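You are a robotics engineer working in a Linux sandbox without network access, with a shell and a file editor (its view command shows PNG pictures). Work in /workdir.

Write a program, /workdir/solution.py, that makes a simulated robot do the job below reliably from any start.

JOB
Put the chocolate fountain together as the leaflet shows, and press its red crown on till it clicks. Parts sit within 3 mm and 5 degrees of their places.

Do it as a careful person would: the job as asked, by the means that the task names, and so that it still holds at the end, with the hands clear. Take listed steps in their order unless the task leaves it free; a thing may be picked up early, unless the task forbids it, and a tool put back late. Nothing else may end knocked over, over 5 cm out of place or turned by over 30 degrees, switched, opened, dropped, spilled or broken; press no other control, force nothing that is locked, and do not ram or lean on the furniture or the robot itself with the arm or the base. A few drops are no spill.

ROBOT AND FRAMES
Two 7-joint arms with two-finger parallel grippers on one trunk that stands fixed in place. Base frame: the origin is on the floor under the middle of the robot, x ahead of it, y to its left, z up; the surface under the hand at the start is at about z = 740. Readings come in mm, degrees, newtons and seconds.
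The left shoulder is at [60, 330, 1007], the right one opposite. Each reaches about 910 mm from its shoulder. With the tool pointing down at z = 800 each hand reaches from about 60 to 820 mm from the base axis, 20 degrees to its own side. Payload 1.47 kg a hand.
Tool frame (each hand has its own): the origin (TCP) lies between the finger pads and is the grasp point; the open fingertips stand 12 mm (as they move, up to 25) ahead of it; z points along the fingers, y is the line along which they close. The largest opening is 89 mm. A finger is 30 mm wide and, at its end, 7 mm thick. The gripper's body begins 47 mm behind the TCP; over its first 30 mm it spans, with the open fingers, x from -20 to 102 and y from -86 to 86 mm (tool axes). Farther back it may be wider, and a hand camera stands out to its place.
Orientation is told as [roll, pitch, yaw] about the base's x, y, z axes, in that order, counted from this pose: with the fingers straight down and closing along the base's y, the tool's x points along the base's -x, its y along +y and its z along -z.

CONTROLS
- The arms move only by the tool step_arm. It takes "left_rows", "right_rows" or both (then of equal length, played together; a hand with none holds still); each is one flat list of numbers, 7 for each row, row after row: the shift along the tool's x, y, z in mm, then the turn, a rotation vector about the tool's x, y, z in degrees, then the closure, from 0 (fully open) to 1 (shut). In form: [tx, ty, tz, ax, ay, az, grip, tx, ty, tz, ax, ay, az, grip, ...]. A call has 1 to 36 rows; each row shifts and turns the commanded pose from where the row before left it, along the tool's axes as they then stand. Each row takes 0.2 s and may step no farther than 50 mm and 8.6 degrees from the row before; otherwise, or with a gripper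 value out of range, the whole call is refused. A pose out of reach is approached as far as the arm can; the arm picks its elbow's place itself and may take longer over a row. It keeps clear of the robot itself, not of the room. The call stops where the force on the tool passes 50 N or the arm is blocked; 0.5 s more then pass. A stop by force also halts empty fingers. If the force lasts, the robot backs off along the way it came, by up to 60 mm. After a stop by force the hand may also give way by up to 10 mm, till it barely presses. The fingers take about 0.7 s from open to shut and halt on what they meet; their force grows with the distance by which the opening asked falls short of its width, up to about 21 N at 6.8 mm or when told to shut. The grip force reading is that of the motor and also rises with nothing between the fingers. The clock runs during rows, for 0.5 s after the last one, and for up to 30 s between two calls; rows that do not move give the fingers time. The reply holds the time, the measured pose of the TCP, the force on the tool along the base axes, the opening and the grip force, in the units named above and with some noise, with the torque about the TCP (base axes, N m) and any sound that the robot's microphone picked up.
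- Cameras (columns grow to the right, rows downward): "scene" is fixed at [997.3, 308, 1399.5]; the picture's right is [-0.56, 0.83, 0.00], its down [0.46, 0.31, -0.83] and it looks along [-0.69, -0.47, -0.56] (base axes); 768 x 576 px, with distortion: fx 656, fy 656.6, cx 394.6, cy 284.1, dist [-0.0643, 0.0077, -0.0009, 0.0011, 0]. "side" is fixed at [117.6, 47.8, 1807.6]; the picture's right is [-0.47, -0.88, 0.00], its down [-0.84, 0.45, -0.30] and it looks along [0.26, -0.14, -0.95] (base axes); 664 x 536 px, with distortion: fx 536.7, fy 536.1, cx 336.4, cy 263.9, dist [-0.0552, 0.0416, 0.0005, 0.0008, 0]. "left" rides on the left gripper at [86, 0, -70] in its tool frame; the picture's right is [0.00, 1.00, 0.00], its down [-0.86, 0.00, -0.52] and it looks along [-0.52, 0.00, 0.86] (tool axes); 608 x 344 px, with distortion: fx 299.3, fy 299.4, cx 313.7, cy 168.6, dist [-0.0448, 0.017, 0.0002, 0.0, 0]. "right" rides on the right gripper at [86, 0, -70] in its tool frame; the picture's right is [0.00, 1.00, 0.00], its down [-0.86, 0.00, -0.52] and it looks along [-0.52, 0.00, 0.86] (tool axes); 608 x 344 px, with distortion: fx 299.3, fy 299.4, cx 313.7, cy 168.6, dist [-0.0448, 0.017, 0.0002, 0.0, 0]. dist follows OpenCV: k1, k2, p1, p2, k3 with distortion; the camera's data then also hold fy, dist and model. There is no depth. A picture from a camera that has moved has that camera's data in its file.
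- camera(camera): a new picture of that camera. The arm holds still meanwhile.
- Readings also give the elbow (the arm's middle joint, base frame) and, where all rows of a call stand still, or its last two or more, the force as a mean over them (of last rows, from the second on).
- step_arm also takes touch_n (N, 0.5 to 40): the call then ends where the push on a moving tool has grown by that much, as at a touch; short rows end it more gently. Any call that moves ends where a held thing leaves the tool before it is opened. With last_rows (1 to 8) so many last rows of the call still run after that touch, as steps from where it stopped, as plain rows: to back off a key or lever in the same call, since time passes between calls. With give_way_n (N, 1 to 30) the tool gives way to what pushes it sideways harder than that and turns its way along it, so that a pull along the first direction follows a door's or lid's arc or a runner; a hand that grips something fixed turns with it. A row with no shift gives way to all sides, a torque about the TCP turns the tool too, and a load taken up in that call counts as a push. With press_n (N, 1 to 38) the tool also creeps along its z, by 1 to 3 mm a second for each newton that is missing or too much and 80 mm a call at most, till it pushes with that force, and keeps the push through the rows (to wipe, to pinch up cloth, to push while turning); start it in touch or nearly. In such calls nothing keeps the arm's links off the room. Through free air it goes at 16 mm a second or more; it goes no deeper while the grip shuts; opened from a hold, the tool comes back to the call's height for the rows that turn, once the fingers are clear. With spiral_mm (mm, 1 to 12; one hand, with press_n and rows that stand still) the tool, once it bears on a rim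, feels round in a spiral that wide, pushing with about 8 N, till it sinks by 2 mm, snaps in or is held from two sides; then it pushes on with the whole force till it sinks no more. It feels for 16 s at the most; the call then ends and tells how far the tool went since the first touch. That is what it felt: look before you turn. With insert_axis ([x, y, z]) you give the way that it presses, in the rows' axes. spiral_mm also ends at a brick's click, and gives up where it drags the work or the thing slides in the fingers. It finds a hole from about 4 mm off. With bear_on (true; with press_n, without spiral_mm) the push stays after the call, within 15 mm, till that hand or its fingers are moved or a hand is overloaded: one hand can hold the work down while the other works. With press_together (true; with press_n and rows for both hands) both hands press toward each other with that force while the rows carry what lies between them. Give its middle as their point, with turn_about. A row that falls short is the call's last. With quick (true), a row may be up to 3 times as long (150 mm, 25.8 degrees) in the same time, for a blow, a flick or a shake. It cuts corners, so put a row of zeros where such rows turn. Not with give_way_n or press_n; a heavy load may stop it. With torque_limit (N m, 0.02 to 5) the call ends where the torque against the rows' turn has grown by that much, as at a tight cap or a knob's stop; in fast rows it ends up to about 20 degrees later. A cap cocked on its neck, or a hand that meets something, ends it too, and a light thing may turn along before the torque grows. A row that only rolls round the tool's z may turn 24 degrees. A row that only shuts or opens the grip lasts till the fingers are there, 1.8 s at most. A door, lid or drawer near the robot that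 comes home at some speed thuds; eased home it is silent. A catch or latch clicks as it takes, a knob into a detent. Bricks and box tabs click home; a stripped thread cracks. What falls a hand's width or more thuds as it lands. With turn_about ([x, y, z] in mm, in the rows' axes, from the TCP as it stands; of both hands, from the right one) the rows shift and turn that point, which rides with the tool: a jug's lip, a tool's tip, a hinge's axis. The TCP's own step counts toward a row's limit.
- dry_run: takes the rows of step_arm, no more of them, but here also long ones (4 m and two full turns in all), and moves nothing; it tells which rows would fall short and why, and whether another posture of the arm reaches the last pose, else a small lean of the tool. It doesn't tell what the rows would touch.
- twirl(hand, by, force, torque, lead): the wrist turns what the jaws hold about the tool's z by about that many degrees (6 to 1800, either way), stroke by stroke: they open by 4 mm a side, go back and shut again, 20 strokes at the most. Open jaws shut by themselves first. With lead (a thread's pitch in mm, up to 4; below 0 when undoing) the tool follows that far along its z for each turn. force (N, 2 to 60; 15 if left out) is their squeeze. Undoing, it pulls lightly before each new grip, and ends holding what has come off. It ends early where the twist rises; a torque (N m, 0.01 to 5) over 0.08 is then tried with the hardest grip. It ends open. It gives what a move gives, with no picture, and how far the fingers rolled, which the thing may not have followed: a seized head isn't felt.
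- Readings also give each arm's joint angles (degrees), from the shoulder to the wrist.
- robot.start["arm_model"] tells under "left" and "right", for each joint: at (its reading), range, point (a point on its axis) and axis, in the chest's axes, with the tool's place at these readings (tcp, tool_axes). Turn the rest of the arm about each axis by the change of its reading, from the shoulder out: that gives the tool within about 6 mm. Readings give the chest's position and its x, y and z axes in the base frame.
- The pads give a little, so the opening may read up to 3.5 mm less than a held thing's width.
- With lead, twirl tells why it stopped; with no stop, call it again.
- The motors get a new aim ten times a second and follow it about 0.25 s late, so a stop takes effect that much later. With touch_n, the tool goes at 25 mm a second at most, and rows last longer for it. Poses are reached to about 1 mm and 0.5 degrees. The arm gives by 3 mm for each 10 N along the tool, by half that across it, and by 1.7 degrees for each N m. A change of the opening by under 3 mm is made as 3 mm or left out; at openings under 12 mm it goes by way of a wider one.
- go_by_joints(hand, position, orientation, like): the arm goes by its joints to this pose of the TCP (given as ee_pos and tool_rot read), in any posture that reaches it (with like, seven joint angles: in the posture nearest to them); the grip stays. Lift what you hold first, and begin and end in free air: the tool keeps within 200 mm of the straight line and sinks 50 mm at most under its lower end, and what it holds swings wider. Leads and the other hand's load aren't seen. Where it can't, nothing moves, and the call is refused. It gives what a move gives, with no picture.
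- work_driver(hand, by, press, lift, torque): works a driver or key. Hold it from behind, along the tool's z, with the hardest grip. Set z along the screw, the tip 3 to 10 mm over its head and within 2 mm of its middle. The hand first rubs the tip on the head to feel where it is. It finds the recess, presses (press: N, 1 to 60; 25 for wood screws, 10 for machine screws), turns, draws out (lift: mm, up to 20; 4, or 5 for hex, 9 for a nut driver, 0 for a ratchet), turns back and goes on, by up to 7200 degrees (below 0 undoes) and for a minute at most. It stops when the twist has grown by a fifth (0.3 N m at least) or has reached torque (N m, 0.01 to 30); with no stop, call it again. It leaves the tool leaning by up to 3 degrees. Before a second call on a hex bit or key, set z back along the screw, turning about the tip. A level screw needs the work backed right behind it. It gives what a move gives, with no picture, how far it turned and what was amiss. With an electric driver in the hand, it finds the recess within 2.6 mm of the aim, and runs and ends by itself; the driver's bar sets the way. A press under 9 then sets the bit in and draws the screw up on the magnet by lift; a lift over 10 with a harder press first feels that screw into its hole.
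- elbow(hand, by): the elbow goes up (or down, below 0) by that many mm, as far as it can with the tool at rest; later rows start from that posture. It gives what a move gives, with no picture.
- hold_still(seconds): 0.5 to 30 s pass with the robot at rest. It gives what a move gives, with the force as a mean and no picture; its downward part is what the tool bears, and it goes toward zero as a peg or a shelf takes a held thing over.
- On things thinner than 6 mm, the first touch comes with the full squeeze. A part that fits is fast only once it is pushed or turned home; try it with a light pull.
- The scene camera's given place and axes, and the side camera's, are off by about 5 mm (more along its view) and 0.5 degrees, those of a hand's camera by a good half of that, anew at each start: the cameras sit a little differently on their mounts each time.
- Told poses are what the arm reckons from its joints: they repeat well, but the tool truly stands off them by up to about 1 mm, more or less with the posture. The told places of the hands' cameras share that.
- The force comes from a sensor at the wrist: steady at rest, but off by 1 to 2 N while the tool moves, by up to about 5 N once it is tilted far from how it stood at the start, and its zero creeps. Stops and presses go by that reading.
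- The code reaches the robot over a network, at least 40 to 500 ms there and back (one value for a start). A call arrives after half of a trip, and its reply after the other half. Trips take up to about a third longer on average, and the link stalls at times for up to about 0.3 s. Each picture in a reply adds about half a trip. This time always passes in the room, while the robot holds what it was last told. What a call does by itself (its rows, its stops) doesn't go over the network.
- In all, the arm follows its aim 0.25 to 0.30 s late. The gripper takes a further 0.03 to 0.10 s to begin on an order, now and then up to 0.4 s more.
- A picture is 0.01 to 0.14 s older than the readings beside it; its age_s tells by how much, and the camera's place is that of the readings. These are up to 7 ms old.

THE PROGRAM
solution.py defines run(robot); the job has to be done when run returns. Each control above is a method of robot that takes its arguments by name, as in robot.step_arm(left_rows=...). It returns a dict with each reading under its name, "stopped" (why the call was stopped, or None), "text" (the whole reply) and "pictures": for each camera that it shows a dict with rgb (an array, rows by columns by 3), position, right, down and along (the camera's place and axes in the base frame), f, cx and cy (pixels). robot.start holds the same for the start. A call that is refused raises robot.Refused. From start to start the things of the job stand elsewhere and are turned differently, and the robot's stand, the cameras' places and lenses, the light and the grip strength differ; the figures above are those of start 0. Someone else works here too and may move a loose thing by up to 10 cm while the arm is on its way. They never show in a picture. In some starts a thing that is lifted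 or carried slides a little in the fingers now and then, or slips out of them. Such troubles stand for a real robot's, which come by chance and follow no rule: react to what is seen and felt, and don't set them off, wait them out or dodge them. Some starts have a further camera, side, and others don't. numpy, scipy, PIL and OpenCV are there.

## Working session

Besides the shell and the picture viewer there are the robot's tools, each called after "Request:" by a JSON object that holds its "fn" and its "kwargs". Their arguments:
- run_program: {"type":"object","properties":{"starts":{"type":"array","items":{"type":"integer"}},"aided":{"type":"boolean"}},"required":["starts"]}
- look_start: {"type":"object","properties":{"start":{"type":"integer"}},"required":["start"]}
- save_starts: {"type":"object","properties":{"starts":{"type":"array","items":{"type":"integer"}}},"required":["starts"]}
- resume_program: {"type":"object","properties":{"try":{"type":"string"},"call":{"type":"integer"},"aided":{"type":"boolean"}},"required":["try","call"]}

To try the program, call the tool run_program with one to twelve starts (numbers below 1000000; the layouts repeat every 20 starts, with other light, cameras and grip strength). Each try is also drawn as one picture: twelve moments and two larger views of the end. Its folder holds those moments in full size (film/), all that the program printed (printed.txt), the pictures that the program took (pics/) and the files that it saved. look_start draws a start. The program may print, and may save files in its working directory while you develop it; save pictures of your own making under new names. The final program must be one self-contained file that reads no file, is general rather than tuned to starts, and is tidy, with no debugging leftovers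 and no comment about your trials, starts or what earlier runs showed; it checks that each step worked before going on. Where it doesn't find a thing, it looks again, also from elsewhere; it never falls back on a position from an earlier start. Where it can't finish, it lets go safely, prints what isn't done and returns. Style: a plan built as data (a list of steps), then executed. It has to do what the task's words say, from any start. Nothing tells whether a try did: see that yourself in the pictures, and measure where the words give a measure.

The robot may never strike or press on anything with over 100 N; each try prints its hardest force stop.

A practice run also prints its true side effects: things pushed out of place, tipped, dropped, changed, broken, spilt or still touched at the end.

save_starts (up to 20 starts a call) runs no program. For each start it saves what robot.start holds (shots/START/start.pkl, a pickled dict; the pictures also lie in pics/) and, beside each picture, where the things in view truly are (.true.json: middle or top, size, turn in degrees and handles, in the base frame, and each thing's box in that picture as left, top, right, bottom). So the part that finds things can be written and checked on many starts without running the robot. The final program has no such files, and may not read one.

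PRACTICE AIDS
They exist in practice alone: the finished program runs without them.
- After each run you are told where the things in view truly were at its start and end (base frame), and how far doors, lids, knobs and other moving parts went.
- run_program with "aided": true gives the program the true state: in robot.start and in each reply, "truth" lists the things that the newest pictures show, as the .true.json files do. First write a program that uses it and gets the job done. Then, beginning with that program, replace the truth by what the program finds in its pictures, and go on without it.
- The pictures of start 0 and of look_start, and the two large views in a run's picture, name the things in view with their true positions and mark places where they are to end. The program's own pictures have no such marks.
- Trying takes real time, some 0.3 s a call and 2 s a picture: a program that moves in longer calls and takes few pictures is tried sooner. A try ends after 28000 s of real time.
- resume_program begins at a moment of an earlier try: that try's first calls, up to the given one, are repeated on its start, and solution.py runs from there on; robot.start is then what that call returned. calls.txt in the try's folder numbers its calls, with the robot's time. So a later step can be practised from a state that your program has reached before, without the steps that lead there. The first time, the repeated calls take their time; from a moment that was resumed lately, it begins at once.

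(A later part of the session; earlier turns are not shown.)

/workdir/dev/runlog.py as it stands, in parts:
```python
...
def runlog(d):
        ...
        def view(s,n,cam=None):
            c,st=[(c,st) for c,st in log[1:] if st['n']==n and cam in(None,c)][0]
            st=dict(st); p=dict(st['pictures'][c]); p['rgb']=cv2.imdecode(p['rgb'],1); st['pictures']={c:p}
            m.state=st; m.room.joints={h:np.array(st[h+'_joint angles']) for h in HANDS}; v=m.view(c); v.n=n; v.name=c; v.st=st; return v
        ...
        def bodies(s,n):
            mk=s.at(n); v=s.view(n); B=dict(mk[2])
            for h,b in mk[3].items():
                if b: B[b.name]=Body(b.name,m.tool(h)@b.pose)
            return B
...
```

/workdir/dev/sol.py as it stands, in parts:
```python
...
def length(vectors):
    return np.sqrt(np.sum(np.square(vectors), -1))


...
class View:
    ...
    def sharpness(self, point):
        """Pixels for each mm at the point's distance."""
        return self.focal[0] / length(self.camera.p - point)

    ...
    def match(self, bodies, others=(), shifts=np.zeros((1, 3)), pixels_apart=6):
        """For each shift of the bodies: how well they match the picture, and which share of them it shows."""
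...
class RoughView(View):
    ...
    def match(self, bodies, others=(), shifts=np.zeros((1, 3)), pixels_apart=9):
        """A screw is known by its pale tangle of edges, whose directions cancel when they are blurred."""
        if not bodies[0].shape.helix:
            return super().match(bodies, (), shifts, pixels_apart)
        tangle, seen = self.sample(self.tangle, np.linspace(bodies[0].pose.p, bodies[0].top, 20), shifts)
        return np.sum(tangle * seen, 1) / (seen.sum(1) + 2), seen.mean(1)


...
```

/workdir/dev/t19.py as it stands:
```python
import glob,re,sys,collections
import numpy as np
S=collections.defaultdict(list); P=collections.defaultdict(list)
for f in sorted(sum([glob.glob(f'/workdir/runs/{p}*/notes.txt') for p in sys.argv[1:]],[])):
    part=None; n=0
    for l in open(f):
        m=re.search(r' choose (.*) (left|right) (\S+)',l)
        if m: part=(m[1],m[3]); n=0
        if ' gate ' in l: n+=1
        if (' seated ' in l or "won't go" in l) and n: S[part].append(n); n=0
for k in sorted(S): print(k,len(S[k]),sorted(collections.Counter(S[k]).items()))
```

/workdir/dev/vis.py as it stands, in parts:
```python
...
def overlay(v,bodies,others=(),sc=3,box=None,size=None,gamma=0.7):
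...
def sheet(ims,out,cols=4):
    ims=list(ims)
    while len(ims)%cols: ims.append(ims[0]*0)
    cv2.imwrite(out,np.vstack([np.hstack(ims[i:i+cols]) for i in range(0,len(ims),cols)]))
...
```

Request:
{"fn": "run_program", "kwargs": {"starts": [85,86,87,88,89,90,91,92,93,94], "aided": true}}

```text
start 85: the program ran to its end; ended at 524 s after 327 calls; force stops 0; side effects: none; picture: runs/040_start85/film.png
truly, at the start (base frame, mm): fountain base middle [458.0, 14.0, 789.0], turned -83.0 degrees; fountain basin middle [399.0, 251.0, 758.0], turned 130.0 degrees; fountain auger middle [654.0, 246.0, 827.0], turned -113.0 degrees; fountain tower middle [612.0, -46.0, 820.0], turned 11.0 degrees; large fountain tier middle [376.0, -160.0, 757.0], turned -104.0 degrees; middle fountain tier middle [365.0, -367.0, 755.0], turned 117.0 degrees; small fountain tier middle [514.0, -137.0, 754.0], turned -109.0 degrees; auger guide middle [651.0, -259.0, 756.0], turned -166.0 degrees; fountain crown middle [507.0, -274.0, 755.0], turned -104.0 degrees; drying peg middle [654.0, 246.0, 752.0], turned -113.0 degrees
truly, at the end (base frame, mm): fountain base middle [458.0, 14.0, 789.0], turned -83.0 degrees; fountain basin middle [459.0, 14.0, 821.0], turned 130.0 degrees; fountain auger middle [459.0, 15.0, 901.0], turned -129.0 degrees; fountain tower middle [459.0, 14.0, 886.0], turned 11.0 degrees; large fountain tier middle [459.0, 14.0, 865.0], turned -89.0 degrees; middle fountain tier middle [459.0, 14.0, 898.0], turned 133.0 degrees; small fountain tier middle [458.0, 15.0, 932.0], turned -109.0 degrees; auger guide middle [459.0, 14.0, 987.0], turned -136.0 degrees; fountain crown middle [459.0, 14.0, 969.0], turned -71.0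 degrees; drying peg middle [654.0, 246.0, 752.0], turned -113.0 degrees
DONE

start 86: the program ran to its end; ended at 547 s after 319 calls; force stops 0; side effects: none; picture: runs/040_start86/film.png
truly, at the start (base frame, mm): fountain base middle [386.0, -51.0, 789.0], turned 87.0 degrees; fountain basin middle [372.0, 148.0, 758.0], turned 82.0 degrees; fountain auger middle [577.0, 163.0, 827.0], turned -117.0 degrees; fountain tower middle [482.0, -249.0, 820.0], turned -60.0 degrees; large fountain tier middle [327.0, -221.0, 757.0], turned -92.0 degrees; middle fountain tier middle [347.0, -460.0, 755.0], turned -14.0 degrees; small fountain tier middle [589.0, 17.0, 754.0], turned 19.0 degrees; auger guide middle [549.0, -365.0, 756.0], turned -13.0 degrees; fountain crown middle [308.0, -348.0, 755.0], turned -111.0 degrees; drying peg middle [577.0, 163.0, 752.0], turned -117.0 degrees
truly, at the end (base frame, mm): fountain base middle [386.0, -51.0, 789.0], turned 87.0 degrees; fountain basin middle [386.0, -51.0, 821.0], turned 82.0 degrees; fountain tower middle [386.0, -51.0, 886.0], turned -47.0 degrees; large fountain tier middle [386.0, -51.0, 865.0], turned -93.0 degrees; middle fountain tier middle [387.0, -51.0, 898.0], turned 32.0 degrees; small fountain tier middle [387.0, -51.0, 932.0], turned 4.0 degrees; auger guide middle [386.0, -51.0, 987.0], turned 17.0 degrees; fountain crown middle [386.0, -51.0, 969.0], turned -81.0 degrees; drying peg middle [577.0, 163.0, 752.0], turned -117.0 degrees
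DONE

start 87: the program ran to its end; ended at 602 s after 349 calls; force stops 0; side effects: none; picture: runs/040_start87/film.png
truly, at the start (base frame, mm): fountain base middle [424.0, -12.0, 789.0], turned -94.0 degrees; fountain basin middle [372.0, 227.0, 758.0], turned -70.0 degrees; fountain auger middle [559.0, 220.0, 827.0], turned -74.0 degrees; fountain tower middle [573.0, 105.0, 820.0], turned 92.0 degrees; large fountain tier middle [351.0, -177.0, 757.0], turned -89.0 degrees; middle fountain tier middle [360.0, -371.0, 755.0], turned -34.0 degrees; small fountain tier middle [563.0, -193.0, 754.0], turned -26.0 degrees; auger guide middle [607.0, -412.0, 756.0], turned 82.0 degrees; fountain crown middle [482.0, -329.0, 755.0], turned -9.0 degrees; drying peg middle [559.0, 220.0, 752.0], turned -74.0 degrees
truly, at the end (base frame, mm): fountain base middle [424.0, -12.0, 789.0], turned -94.0 degrees; fountain basin middle [424.0, -12.0, 821.0], turned -84.0 degrees; fountain auger middle [424.0, -12.0, 901.0], turned -81.0 degrees; fountain tower middle [424.0, -12.0, 886.0], turned 65.0 degrees; large fountain tier middle [424.0, -12.0, 865.0], turned -74.0 degrees; middle fountain tier middle [424.0, -13.0, 898.0], turned 68.0 degrees; small fountain tier middle [424.0, -12.0, 932.0], turned -41.0 degrees; auger guide middle [425.0, -12.0, 987.0], turned 127.0 degrees; fountain crown middle [424.0, -12.0, 969.0], turned 6.0 degrees; drying peg middle [559.0, 220.0, 752.0], turned -74.0 degrees; fountain leaflet middle [788.0, -167.0, 873.0], turned -96.0 degrees
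DONE

start 88: the program ran to its end; ended at 617 s after 358 calls; force stops 0; side effects: none; picture: runs/040_start88/film.png
truly, at the start (base frame, mm): fountain base middle [628.0, 3.0, 789.0], turned -89.0 degrees; fountain basin middle [516.0, 228.0, 758.0], turned -111.0 degrees; fountain auger middle [706.0, 231.0, 827.0], turned -86.0 degrees; fountain tower middle [766.0, 145.0, 820.0], turned 143.0 degrees; large fountain tier middle [561.0, -266.0, 757.0], turned 171.0 degrees; middle fountain tier middle [497.0, -426.0, 755.0], turned -138.0 degrees; small fountain tier middle [709.0, -135.0, 754.0], turned -180.0 degrees; auger guide middle [685.0, -320.0, 756.0], turned 143.0 degrees; fountain crown middle [595.0, -137.0, 755.0], turned -178.0 degrees; drying peg middle [706.0, 231.0, 752.0], turned -86.0 degrees
truly, at the end (base frame, mm): fountain base middle [628.0, 3.0, 789.0], turned -89.0 degrees; fountain basin middle [628.0, 3.0, 821.0], turned -111.0 degrees; fountain auger middle [628.0, 2.0, 901.0], turned -94.0 degrees; fountain tower middle [629.0, 3.0, 886.0], turned 143.0 degrees; large fountain tier middle [629.0, 3.0, 865.0], turned -144.0 degrees; middle fountain tier middle [629.0, 2.0, 898.0], turned 42.0 degrees; small fountain tier middle [629.0, 3.0, 932.0], turned 150.0 degrees; auger guide middle [628.0, 3.0, 987.0], turned 172.0 degrees; fountain crown middle [629.0, 3.0, 969.0], turned -178.0 degrees; drying peg middle [705.0, 231.0, 752.0], turned -86.0 degrees; fountain leaflet middle [888.0, -199.0, 873.0], turned -94.0 degrees
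!117 step_arm STOP stopped in row 8 (left hand): the held thing left the tool; the commanded pose is now the measured one
Trying again: the tower has left the fingers.
DONE

start 89: the program ran to its end; ended at 516 s after 316 calls; force stops 0; side effects: none; picture: runs/040_start89/film.png
truly, at the start (base frame, mm): fountain base middle [573.0, -11.0, 789.0], turned -177.0 degrees; fountain basin middle [385.0, 220.0, 758.0], turned 95.0 degrees; fountain auger middle [685.0, 192.0, 827.0], turned -107.0 degrees; fountain tower middle [561.0, 123.0, 820.0], turned 75.0 degrees; large fountain tier middle [408.0, -104.0, 757.0], turned -91.0 degrees; middle fountain tier middle [497.0, -321.0, 755.0], turned 5.0 degrees; small fountain tier middle [530.0, -186.0, 754.0], turned -87.0 degrees; auger guide middle [630.0, -203.0, 756.0], turned 95.0 degrees; fountain crown middle [608.0, -297.0, 755.0], turned 6.0 degrees; drying peg middle [685.0, 192.0, 752.0], turned -107.0 degrees
truly, at the end (base frame, mm): fountain base middle [573.0, -11.0, 789.0], turned -177.0 degrees; fountain basin middle [572.0, -11.0, 821.0], turned 65.0 degrees; fountain auger middle [573.0, -11.0, 901.0], turned -116.0 degrees; fountain tower middle [572.0, -11.0, 886.0], turned 106.0 degrees; large fountain tier middle [572.0, -12.0, 865.0], turned -107.0 degrees; middle fountain tier middle [572.0, -10.0, 898.0], turned 45.0 degrees; small fountain tier middle [571.0, -11.0, 932.0], turned -87.0 degrees; auger guide middle [572.0, -11.0, 987.0], turned 85.0 degrees; fountain crown middle [572.0, -11.0, 969.0], turned 38.0 degrees; drying peg middle [686.0, 192.0, 752.0], turned -107.0 degrees; fountain leaflet middle [827.0, -196.0, 873.0], turned -85.0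 degrees
DONE

start 90: the program ran to its end; ended at 565 s after 329 calls; force stops 0; side effects: none; picture: runs/040_start90/film.png
truly, at the start (base frame, mm): fountain base middle [458.0, -18.0, 789.0], turned -1.0 degrees; fountain basin middle [402.0, 277.0, 758.0], turned -128.0 degrees; fountain auger middle [701.0, 114.0, 827.0], turned -55.0 degrees; fountain tower middle [502.0, 115.0, 820.0], turned 83.0 degrees; large fountain tier middle [404.0, -185.0, 757.0], turned -88.0 degrees; middle fountain tier middle [429.0, -359.0, 755.0], turned -27.0 degrees; small fountain tier middle [608.0, -110.0, 754.0], turned -9.0 degrees; auger guide middle [581.0, -295.0, 756.0], turned 38.0 degrees; fountain crown middle [337.0, -68.0, 755.0], turned 91.0 degrees; drying peg middle [701.0, 114.0, 752.0], turned -55.0 degrees
truly, at the end (base frame, mm): fountain base middle [458.0, -18.0, 789.0], turned -1.0 degrees; fountain basin middle [458.0, -19.0, 821.0], turned -159.0 degrees; fountain auger middle [458.0, -19.0, 901.0], turned -86.0 degrees; fountain tower middle [458.0, -19.0, 886.0], turned 68.0 degrees; large fountain tier middle [457.0, -19.0, 865.0], turned -88.0 degrees; middle fountain tier middle [457.0, -19.0, 898.0], turned 3.0 degrees; small fountain tier middle [458.0, -19.0, 932.0], turned -11.0 degrees; auger guide middle [458.0, -20.0, 987.0], turned 113.0 degrees; fountain crown middle [458.0, -19.0, 969.0], turned 95.0 degrees; drying peg middle [701.0, 114.0, 752.0], turned -55.0 degrees
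DONE

start 91: the program ran to its end; ended at 631 s after 388 calls; force stops 0; side effects: none; picture: runs/040_start91/film.png
truly, at the start (base frame, mm): fountain base middle [578.0, -12.0, 789.0], turned 175.0 degrees; fountain basin middle [461.0, 250.0, 758.0], turned -138.0 degrees; fountain auger middle [697.0, 249.0, 827.0], turned -69.0 degrees; fountain tower middle [431.0, 13.0, 820.0], turned 96.0 degrees; large fountain tier middle [455.0, -175.0, 757.0], turned -90.0 degrees; middle fountain tier middle [469.0, -313.0, 755.0], turned 92.0 degrees; small fountain tier middle [616.0, -159.0, 754.0], turned -77.0 degrees; auger guide middle [621.0, -280.0, 756.0], turned -156.0 degrees; fountain crown middle [491.0, -421.0, 755.0], turned -1.0 degrees; fountain leaflet middle [850.0, -174.0, 873.0], turned -100.0 degrees
truly, at the end (base frame, mm): fountain base middle [664.0, 28.0, 789.0], turned 174.0 degrees; fountain basin middle [665.0, 28.0, 821.0], turned -153.0 degrees; fountain auger middle [664.0, 28.0, 901.0], turned -64.0 degrees; fountain tower middle [665.0, 28.0, 886.0], turned 109.0 degrees; large fountain tier middle [664.0, 29.0, 865.0], turned -149.0 degrees; middle fountain tier middle [665.0, 28.0, 898.0], turned -28.0 degrees; small fountain tier middle [665.0, 28.0, 932.0], turned -84.0 degrees; auger guide middle [665.0, 28.0, 987.0], turned -95.0 degrees; fountain crown middle [665.0, 28.0, 969.0], turned 116.0 degrees; drying peg middle [697.0, 249.0, 752.0], turned -69.0 degrees; fountain leaflet middle [850.0, -174.0, 873.0], turned -100.0 degrees
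!36 MOVED base [578.0, -12.0, 789.0] -> [664.0, 28.0, 789.0] tilt 0
DONE

start 92: the program ran to its end; ended at 581 s after 344 calls; force stops 0; side effects: none; picture: runs/040_start92/film.png
truly, at the start (base frame, mm): fountain base middle [450.0, 32.0, 789.0], turned -86.0 degrees; fountain basin middle [380.0, 283.0, 758.0], turned -97.0 degrees; fountain auger middle [531.0, 255.0, 827.0], turned -96.0 degrees; fountain tower middle [600.0, 104.0, 820.0], turned 65.0 degrees; large fountain tier middle [454.0, -241.0, 757.0], turned -95.0 degrees; middle fountain tier middle [339.0, -409.0, 755.0], turned 60.0 degrees; small fountain tier middle [300.0, 18.0, 754.0], turned 70.0 degrees; auger guide middle [595.0, -381.0, 756.0], turned -171.0 degrees; fountain crown middle [576.0, -172.0, 755.0], turned -89.0 degrees; drying peg middle [531.0, 255.0, 752.0], turned -96.0 degrees
truly, at the end (base frame, mm): fountain base middle [450.0, 32.0, 789.0], turned -86.0 degrees; fountain basin middle [451.0, 32.0, 821.0], turned -98.0 degrees; fountain auger middle [450.0, 32.0, 901.0], turned -131.0 degrees; fountain tower middle [450.0, 33.0, 886.0], turned 67.0 degrees; large fountain tier middle [450.0, 31.0, 865.0], turned -111.0 degrees; middle fountain tier middle [450.0, 33.0, 898.0], turned 106.0 degrees; small fountain tier middle [451.0, 33.0, 932.0], turned 71.0 degrees; auger guide middle [451.0, 33.0, 987.0], turned -121.0 degrees; fountain crown middle [450.0, 33.0, 969.0], turned -73.0 degrees; drying peg middle [530.0, 255.0, 752.0], turned -96.0 degrees
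!54 MOVED basin [380.0, 283.0, 758.0] -> [347.0, 215.0, 758.0] tilt 0
Trying again: the basin isn't where it was.
DONE

start 93: the program ran to its end; ended at 575 s after 362 calls; force stops 0; side effects: none; picture: runs/040_start93/film.png
truly, at the start (base frame, mm): fountain base middle [364.0, 15.0, 789.0], turned -179.0 degrees; fountain basin middle [361.0, 215.0, 758.0], turned 8.0 degrees; fountain auger middle [606.0, 154.0, 827.0], turned -75.0 degrees; fountain tower middle [543.0, 63.0, 820.0], turned -107.0 degrees; large fountain tier middle [342.0, -200.0, 757.0], turned -94.0 degrees; middle fountain tier middle [373.0, -361.0, 755.0], turned 162.0 degrees; small fountain tier middle [509.0, -39.0, 754.0], turned -167.0 degrees; auger guide middle [509.0, -393.0, 756.0], turned 32.0 degrees; fountain crown middle [492.0, -162.0, 755.0], turned -134.0 degrees; drying peg middle [606.0, 154.0, 752.0], turned -75.0 degrees; fountain leaflet middle [722.0, -222.0, 873.0], turned -90.0 degrees
truly, at the end (base frame, mm): fountain base middle [364.0, 15.0, 789.0], turned -179.0 degrees; fountain basin middle [365.0, 15.0, 821.0], turned -7.0 degrees; fountain auger middle [364.0, 14.0, 901.0], turned -95.0 degrees; fountain tower middle [364.0, 15.0, 886.0], turned -123.0 degrees; large fountain tier middle [364.0, 15.0, 865.0], turned -94.0 degrees; middle fountain tier middle [364.0, 15.0, 898.0], turned 174.0 degrees; small fountain tier middle [364.0, 15.0, 932.0], turned -168.0 degrees; auger guide middle [363.0, 15.0, 987.0], turned 61.0 degrees; fountain crown middle [364.0, 15.0, 969.0], turned -137.0 degrees; fountain leaflet middle [722.0, -222.0, 873.0], turned -90.0 degrees; drying peg middle [606.0, 154.0, 752.0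], turned -75.0 degrees
!185 MOVED middle tier [373.0, -361.0, 755.0] -> [420.0, -289.0, 755.0] tilt 0
Trying again: the middle tier isn't where it was.
DONE

start 94: the program ran to its end; ended at 555 s after 320 calls; force stops 0; side effects: none; picture: runs/040_start94/film.png
truly, at the start (base frame, mm): fountain base middle [405.0, 4.0, 789.0], turned -95.0 degrees; fountain basin middle [379.0, 253.0, 758.0], turned -90.0 degrees; fountain auger middle [571.0, 225.0, 827.0], turned -126.0 degrees; fountain tower middle [610.0, 121.0, 820.0], turned 115.0 degrees; large fountain tier middle [338.0, -171.0, 757.0], turned -5.0 degrees; middle fountain tier middle [361.0, -359.0, 755.0], turned -83.0 degrees; small fountain tier middle [562.0, -267.0, 754.0], turned -170.0 degrees; auger guide middle [543.0, -146.0, 756.0], turned -26.0 degrees; fountain crown middle [552.0, 0.0, 755.0], turned 61.0 degrees; drying peg middle [571.0, 225.0, 752.0], turned -126.0 degrees; fountain leaflet middle [795.0, -167.0, 873.0], turned -100.0 degrees
truly, at the end (base frame, mm): fountain base middle [405.0, 4.0, 789.0], turned -95.0 degrees; fountain basin middle [405.0, 4.0, 821.0], turned -106.0 degrees; fountain auger middle [405.0, 5.0, 901.0], turned -144.0 degrees; fountain tower middle [405.0, 4.0, 886.0], turned 85.0 degrees; large fountain tier middle [405.0, 5.0, 865.0], turned -5.0 degrees; middle fountain tier middle [404.0, 5.0, 898.0], turned -18.0 degrees; small fountain tier middle [405.0, 4.0, 932.0], turned -156.0 degrees; auger guide middle [405.0, 4.0, 987.0], turned -56.0 degrees; fountain crown middle [405.0, 4.0, 969.0], turned 60.0 degrees; drying peg middle [571.0, 225.0, 752.0], turned -126.0 degrees; fountain leaflet middle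 [795.0, -167.0, 873.0], turned -100.0 degrees
DONE
```

```bash
cd /workdir; python dev/t19.py 040; cat > dev/t20.py <<'E'
import glob,re,sys,collections
import numpy as np
D=collections.defaultdict(list)
for f in sorted(sum([glob.glob(f'/workdir/runs/{p}*/notes.txt') for p in sys.argv[1:]],[])):
    r=f.split('/')[-2][-3:]
    for l in open(f):
        m=re.match(r'(\d+) \d+s (survey|confirm|check) ([a-z ]+) \[.*?\] (\S+)(?: \S+)? err \[(.*?)\]',l)
        if m and length(m[5])<12 if (length:=lambda s:np.linalg.norm(np.array(s.split(),float))) and m else 0: D[m[2],m[3]].append((float(m[4]),r,m[1]))
        m=re.match(r'(\d+) \d+s seated ([a-z ]+) \[(.*?)\] (\S+) (\S+)',l)
        if m:
            v=np.array(m[3].split(),float); D['seatscore',m[2]].append((float(m[5]),r,m[1])); D['seatmiss',m[2]].append((-round(np.linalg.norm(v),1),r,m[1])); D['seatlean',m[2]].append((-float(m[4]),r,m[1]))
        m=re.match(r'(\d+) \d+s find stack (\S+)',l)
        if m: D['stack',''].append((float(m[2]),r,m[1]))
        m=re.match(r'(\d+) \d+s load ([a-z ]+) (\S+)',l)
        if m: D['load',m[2]].append((float(m[3]),r,m[1]))
for k in sorted(D): v=sorted(D[k]); print(*k,len(v),'med',v[len(v)//2][0],'worst',' '.join(f'{a}@{b}:{c}' for a,b,c in v[:3]))
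E
python dev/t20.py 040; grep -h -E "press" runs/040*/notes.txt | awk '$NF==1' | awk '{print $1,$4}' | sort -u -k1,1n | awk '{print $2}' | sort | uniq -c
```

```text
('auger', '0') 7 [(1, 7)]
('auger', '15') 3 [(1, 3)]
('basin', '0') 10 [(1, 10)]
('crown', '0') 8 [(1, 5), (3, 1), (4, 1), (6, 1)]
('crown', '15') 1 [(2, 1)]
('crown', '30') 1 [(2, 1)]
('guide', '0') 8 [(1, 8)]
('guide', '15') 1 [(1, 1)]
('guide', '30') 1 [(1, 1)]
('large tier', '45') 10 [(1, 9), (2, 1)]
('middle tier', '0') 8 [(1, 7), (2, 1)]
('middle tier', '15') 1 [(1, 1)]
('middle tier', '30') 1 [(2, 1)]
('small tier', '0') 8 [(1, 7), (2, 1)]
('small tier', '15') 1 [(1, 1)]
('small tier', '30') 1 [(2, 1)]
('tower', '0') 6 [(1, 6)]
('tower', '15') 2 [(1, 1), (2, 1)]
('tower', '30') 2 [(1, 1), (6, 1)]
check auger 36 med 0.44 worst 0.22@t91:62 0.29@t93:80 0.32@t86:78
check base 45 med 0.59 worst 0.47@t85:78 0.48@t91:126 0.51@t88:136
check basin 41 med 0.55 worst 0.46@t92:45 0.46@t94:48 0.49@t93:45
check crown 79 med 0.57 worst 0.35@t91:36 0.38@t89:111 0.41@t90:150
check guide 78 med 0.5 worst 0.36@t91:126 0.39@t85:33 0.4@t91:36
check large tier 55 med 0.59 worst 0.37@t93:33 0.42@t88:34 0.46@t85:108
check middle tier 48 med 0.6 worst 0.31@t93:33 0.36@t86:33 0.36@t88:34
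check small tier 80 med 0.55 worst 0.36@t88:178 0.38@t92:168 0.4@t92:103
check tower 51 med 0.49 worst 0.29@t90:46 0.3@t86:33 0.3@t88:82
confirm auger 30 med 0.51 worst 0.33@t93:80 0.37@t86:78 0.37@t94:83
confirm base 1 med 0.74 worst 0.74@t91:54
confirm basin 32 med 0.66 worst 0.57@t93:56 0.59@t93:54 0.62@t89:54
confirm crown 30 med 0.65 worst 0.58@t85:260 0.58@t86:250 0.6@t92:276
confirm guide 30 med 0.62 worst 0.49@t85:301 0.52@t87:320 0.52@t87:322
confirm large tier 30 med 0.73 worst 0.55@t85:153 0.56@t86:150 0.58@t93:154
confirm middle tier 32 med 0.69 worst 0.61@t85:185 0.62@t85:187 0.65@t94:186
confirm small tier 30 med 0.7 worst 0.61@t93:237 0.61@t93:239 0.62@t85:226
confirm tower 34 med 0.57 worst 0.41@t92:130 0.47@t85:108 0.47@t88:136
load auger 20 med 0.47 worst 0.37@t93:100 0.37@t94:99 0.4@t86:95
load basin 20 med 0.6 worst 0.53@t94:63 0.54@t85:59 0.54@t93:60
load crown 21 med 0.59 worst 0.53@t92:287 0.54@t85:272 0.54@t94:267
load guide 20 med 0.57 worst 0.36@t85:314 0.37@t86:306 0.41@t93:348
load large tier 30 med 0.59 worst 0.5@t86:167 0.52@t85:157 0.53@t91:210
load middle tier 30 med 0.59 worst 0.48@t86:203 0.48@t90:206 0.48@t94:207
load small tier 30 med 0.6 worst 0.5@t85:244 0.51@t93:251 0.52@t93:257
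load tower 31 med 0.57 worst 0.45@t93:127 0.49@t93:135 0.5@t92:151
seatlean auger 10 med -0.14 worst -0.39@t90:109 -0.27@t92:125 -0.2@t85:105
seatlean basin 10 med -0.1 worst -0.63@t85:75 -0.17@t89:79 -0.13@t93:76
seatlean crown 20 med -0.69 worst -1.83@t93:312 -1.62@t93:324 -1.36@t86:285
seatlean guide 10 med -0.37 worst -0.96@t85:324 -0.68@t91:383 -0.67@t88:355
seatlean large tier 10 med -0.33 worst -0.68@t91:223 -0.54@t85:179 -0.47@t93:179
seatlean middle tier 10 med -0.29 worst -0.6@t91:264 -0.5@t93:233 -0.46@t87:213
seatlean small tier 10 med -0.12 worst -0.47@t93:270 -0.29@t88:280 -0.16@t90:248
seatlean tower 10 med -0.11 worst -0.19@t92:159 -0.16@t93:143 -0.15@t89:141
seatmiss auger 10 med -0.9 worst -1.1@t86:105 -1.1@t90:109 -1.1@t92:125
seatmiss basin 10 med -0.5 worst -1.4@t87:76 -1.0@t94:80 -0.8@t90:80
seatmiss crown 20 med -1.2 worst -2.2@t90:285 -1.8@t87:302 -1.8@t91:340
seatmiss guide 10 med -1.1 worst -2.2@t90:327 -1.9@t87:347 -1.6@t85:324
seatmiss large tier 10 med -0.7 worst -1.4@t91:223 -1.2@t90:177 -1.2@t92:197
seatmiss middle tier 10 med -0.6 worst -1.1@t92:235 -1.0@t90:215 -0.9@t94:215
seatmiss small tier 10 med -0.6 worst -0.8@t85:252 -0.8@t90:248 -0.8@t92:269
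seatmiss tower 10 med -0.6 worst -1.0@t90:142 -0.8@t88:170 -0.7@t89:141
seatscore auger 10 med 0.4 worst 0.34@t92:125 0.36@t85:105 0.38@t94:109
seatscore basin 10 med 0.71 worst 0.52@t85:75 0.68@t93:76 0.69@t86:75
seatscore crown 20 med 0.67 worst 0.61@t93:312 0.62@t93:324 0.66@t85:282
seatscore guide 10 med 0.36 worst 0.29@t85:324 0.33@t93:359 0.35@t89:313
seatscore large tier 10 med 0.54 worst 0.47@t93:179 0.49@t90:177 0.49@t91:223
seatscore middle tier 10 med 0.57 worst 0.48@t88:248 0.53@t91:264 0.54@t93:233
seatscore small tier 10 med 0.57 worst 0.52@t93:270 0.53@t85:252 0.54@t88:280
seatscore tower 10 med 0.51 worst 0.44@t88:170 0.44@t91:181 0.46@t85:143
stack  222 med 0.66 worst 0.42@t85:75 0.43@t87:76 0.43@t90:80
survey auger 10 med 0.43 worst 0.37@t87:23 0.39@t93:23 0.4@t92:23
survey base 10 med 0.68 worst 0.66@t88:23 0.67@t85:23 0.67@t89:23
survey basin 10 med 0.69 worst 0.6@t92:23 0.64@t90:23 0.65@t91:26
survey crown 10 med 0.62 worst 0.57@t85:23 0.58@t86:23 0.58@t91:26
survey guide 10 med 0.5 worst 0.45@t86:23 0.46@t92:23 0.49@t88:23
survey large tier 10 med 0.67 worst 0.62@t92:23 0.63@t87:23 0.65@t93:23
survey leaflet 10 med 0.57 worst 0.53@t92:23 0.53@t94:26 0.55@t85:23
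survey middle tier 10 med 0.53 worst 0.49@t88:23 0.51@t92:23 0.52@t85:23
survey small tier 10 med 0.59 worst 0.51@t88:23 0.57@t86:23 0.58@t87:23
survey tower 10 med 0.38 worst 0.26@t88:23 0.31@t92:23 0.33@t86:23
      9 12
```

View /workdir/runs/040_start88/film.png

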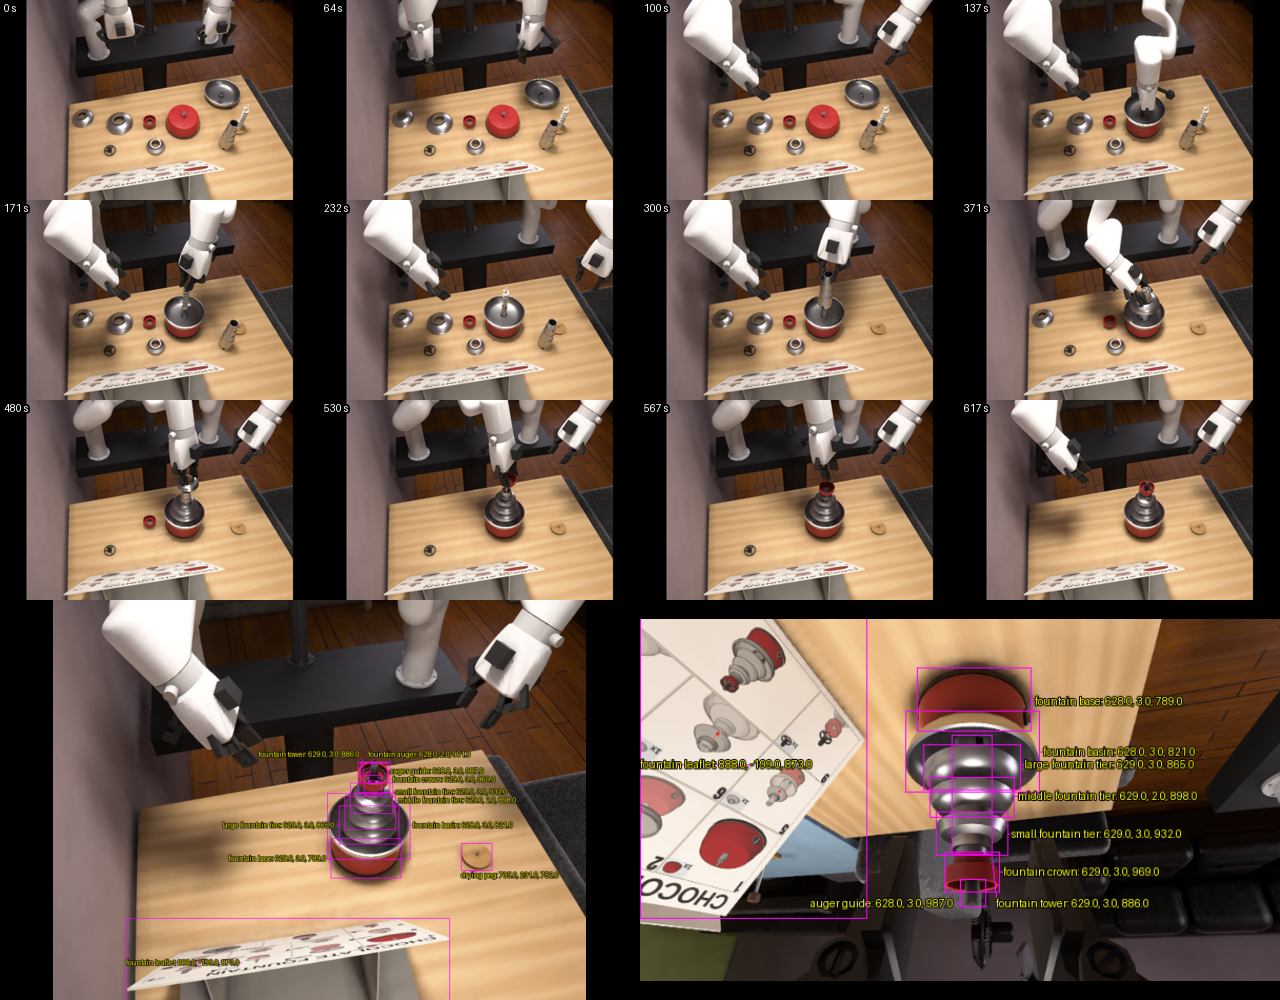

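```bash
cd /workdir/dev; python - <<'E'
from runlog import *
ims=[]
for run,n0 in (('040_start85',324),('040_start93',359),('040_start89',313)):
  R=runlog(run)
  for n in (n0-2,n0-1,n0):
    v=R.view(n); B=R.bodies(n); g=B['guide']; o=list(B.values()); m=v.match([g],o); g.shape.colour='one'; v.colour['one']=v.colour['any']*0+1; m2=v.match([g],o); g.shape.colour='grey'
    print(run,n,v.name,m,m2[0],v.sharpness(g.middle).round(2)); ims.append(overlay(v,[g],o,size=330))
sheet(ims,'o.png',3)
E
```

```text
040_start85 322 right (array([0.29]), array([0.76])) [0.3] 1.63
040_start85 323 left (array([0.42]), array([0.24])) [0.42] 0.88
040_start85 324 scene (array([0.24]), array([0.63])) [0.3] 0.61
040_start93 357 right (array([0.36]), array([0.74])) [0.41] 1.62
040_start93 358 left (array([0.36]), array([0.28])) [0.4] 0.89
040_start93 359 scene (array([0.16]), array([0.6])) [0.2] 0.61
040_start89 311 right (array([0.35]), array([0.75])) [0.37] 1.54
040_start89 312 left (array([0.42]), array([0.28])) [0.42] 0.88
040_start89 313 scene (array([0.36]), array([0.63])) [0.36] 0.9
```

View /workdir/dev/o.png

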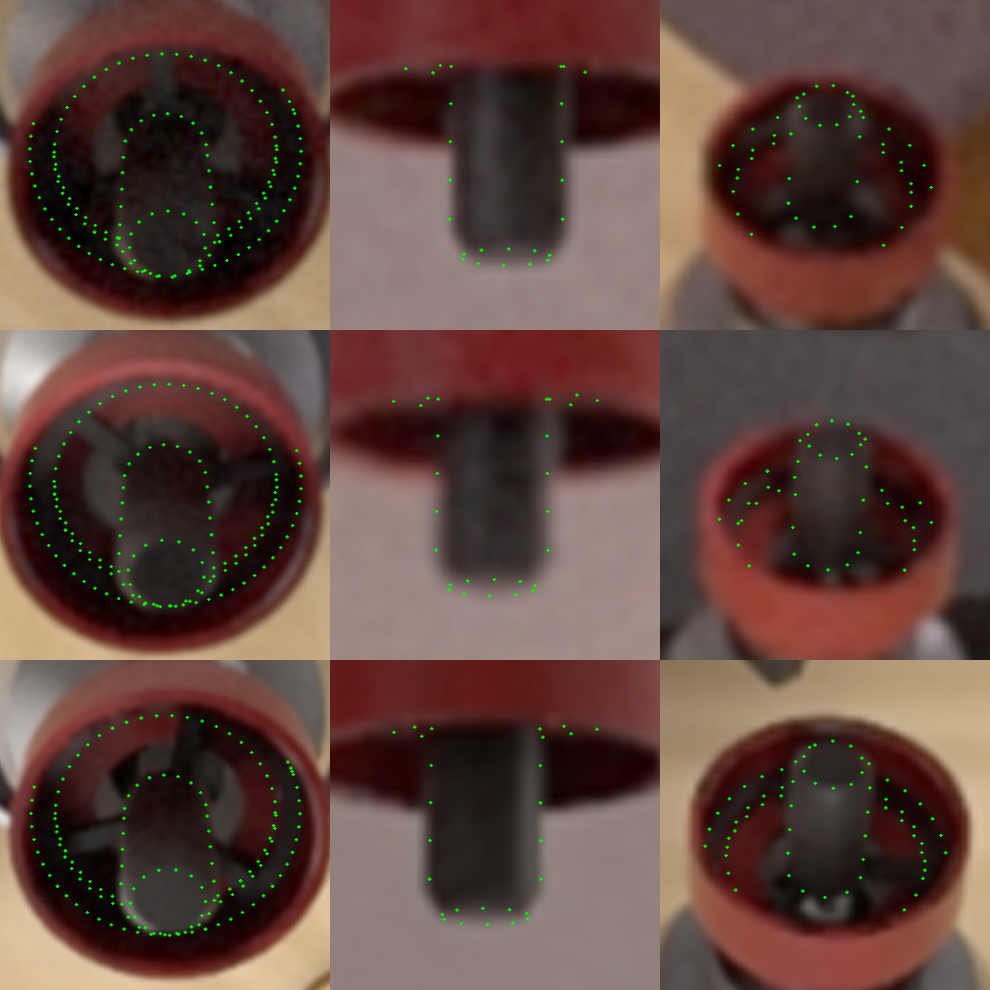

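```bash
cd /workdir && ls && ls src dev && wc -l src/*.py && diff -rq src src_v3; cat dev/final.py dev/run.py dev/mk2.sh
```

```text
dev
pics
runs
shots
solution.py
src
src_v1
src_v2
src_v3
start0
tools_common.py
dev:
armov.py
build.sh
bundle.py
cases.py
chaos.py
chk.py
dbg.py
e1.py
e2.py
e3.py
e4.py
e5.py
e6.py
e7.py
e8.py
ed.py
fallback_033.py
final.py
g1.py
g2.py
g3.py
inj.py
ins.py
kin0.py
lf.py
lib0.py
loc.py
loc2.py
mk.sh
mk2.sh
mkr.py
mont.py
n.sh
o.png
off.py
r1.py
r2.py
r3.py
rect.py
rel.py
run.py
runlog.py
s1.py
s2.py
s3.py
s4.py
shapes.py
sol.py
sol_old.py
t10.py
t11.py
t12.py
t13.py
t14.py
t15.py
t16.py
t17.py
t18.py
t19.py
t2.py
t20.py
t3.py
t4.py
t5.py
t6.py
t7.py
t8.py
t9.py
t_cam.py
t_reach.py
t_seek.py
tr.py
v1.py
vis.py
x1.py
x2.py
x3.py
x4.py

src:
a_head.py
b_geom.py
c_shapes.py
d_parts.py
e_vision.py
f_arms.py
g_plan.py
h_motion.py
i_sight.py
j_work.py
   18 src/a_head.py
   97 src/b_geom.py
  135 src/c_shapes.py
   86 src/d_parts.py
  263 src/e_vision.py
  240 src/f_arms.py
   82 src/g_plan.py
  123 src/h_motion.py
  244 src/i_sight.py
  413 src/j_work.py
 1701 total
import glob,re,ast,sys
s=''.join(open(f).read() for f in sorted(glob.glob('/workdir/src/*.py')))+open('/workdir/dev/run.py').read()
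s=s.replace("    def note(self, *words):\n        pass\n\n","")
s=''.join(l for l in s.splitlines(True) if not l.lstrip().startswith('self.note('))
ast.parse(s); assert '.note(' not in s
open(sys.argv[1] if sys.argv[1:] else '/workdir/solution.py','w').write(s)
print('FINAL',len(s.splitlines()),'lines; long:',[k+1 for k,l in enumerate(s.splitlines()) if len(l)>120])


def run(robot):
    assembler = Assembler(robot)
    try:
        assembler.survey()
        assembler.carry_out(PLAN)
    except (Setback, robot.Refused) as reason:
        print(f"Stopping: {reason}.")
    assembler.withdraw(PLAN)
    undone = [f"{step.action} the {step.part}" for step in assembler.pending(PLAN)]
    print(f"Not done: {', '.join(undone)}." if undone else "The fountain is together, and its crown has clicked.")
#!/bin/bash
cd /workdir; cat src/*.py > dev/sol.py; cat dev/sol.py "$@" > solution.py
```

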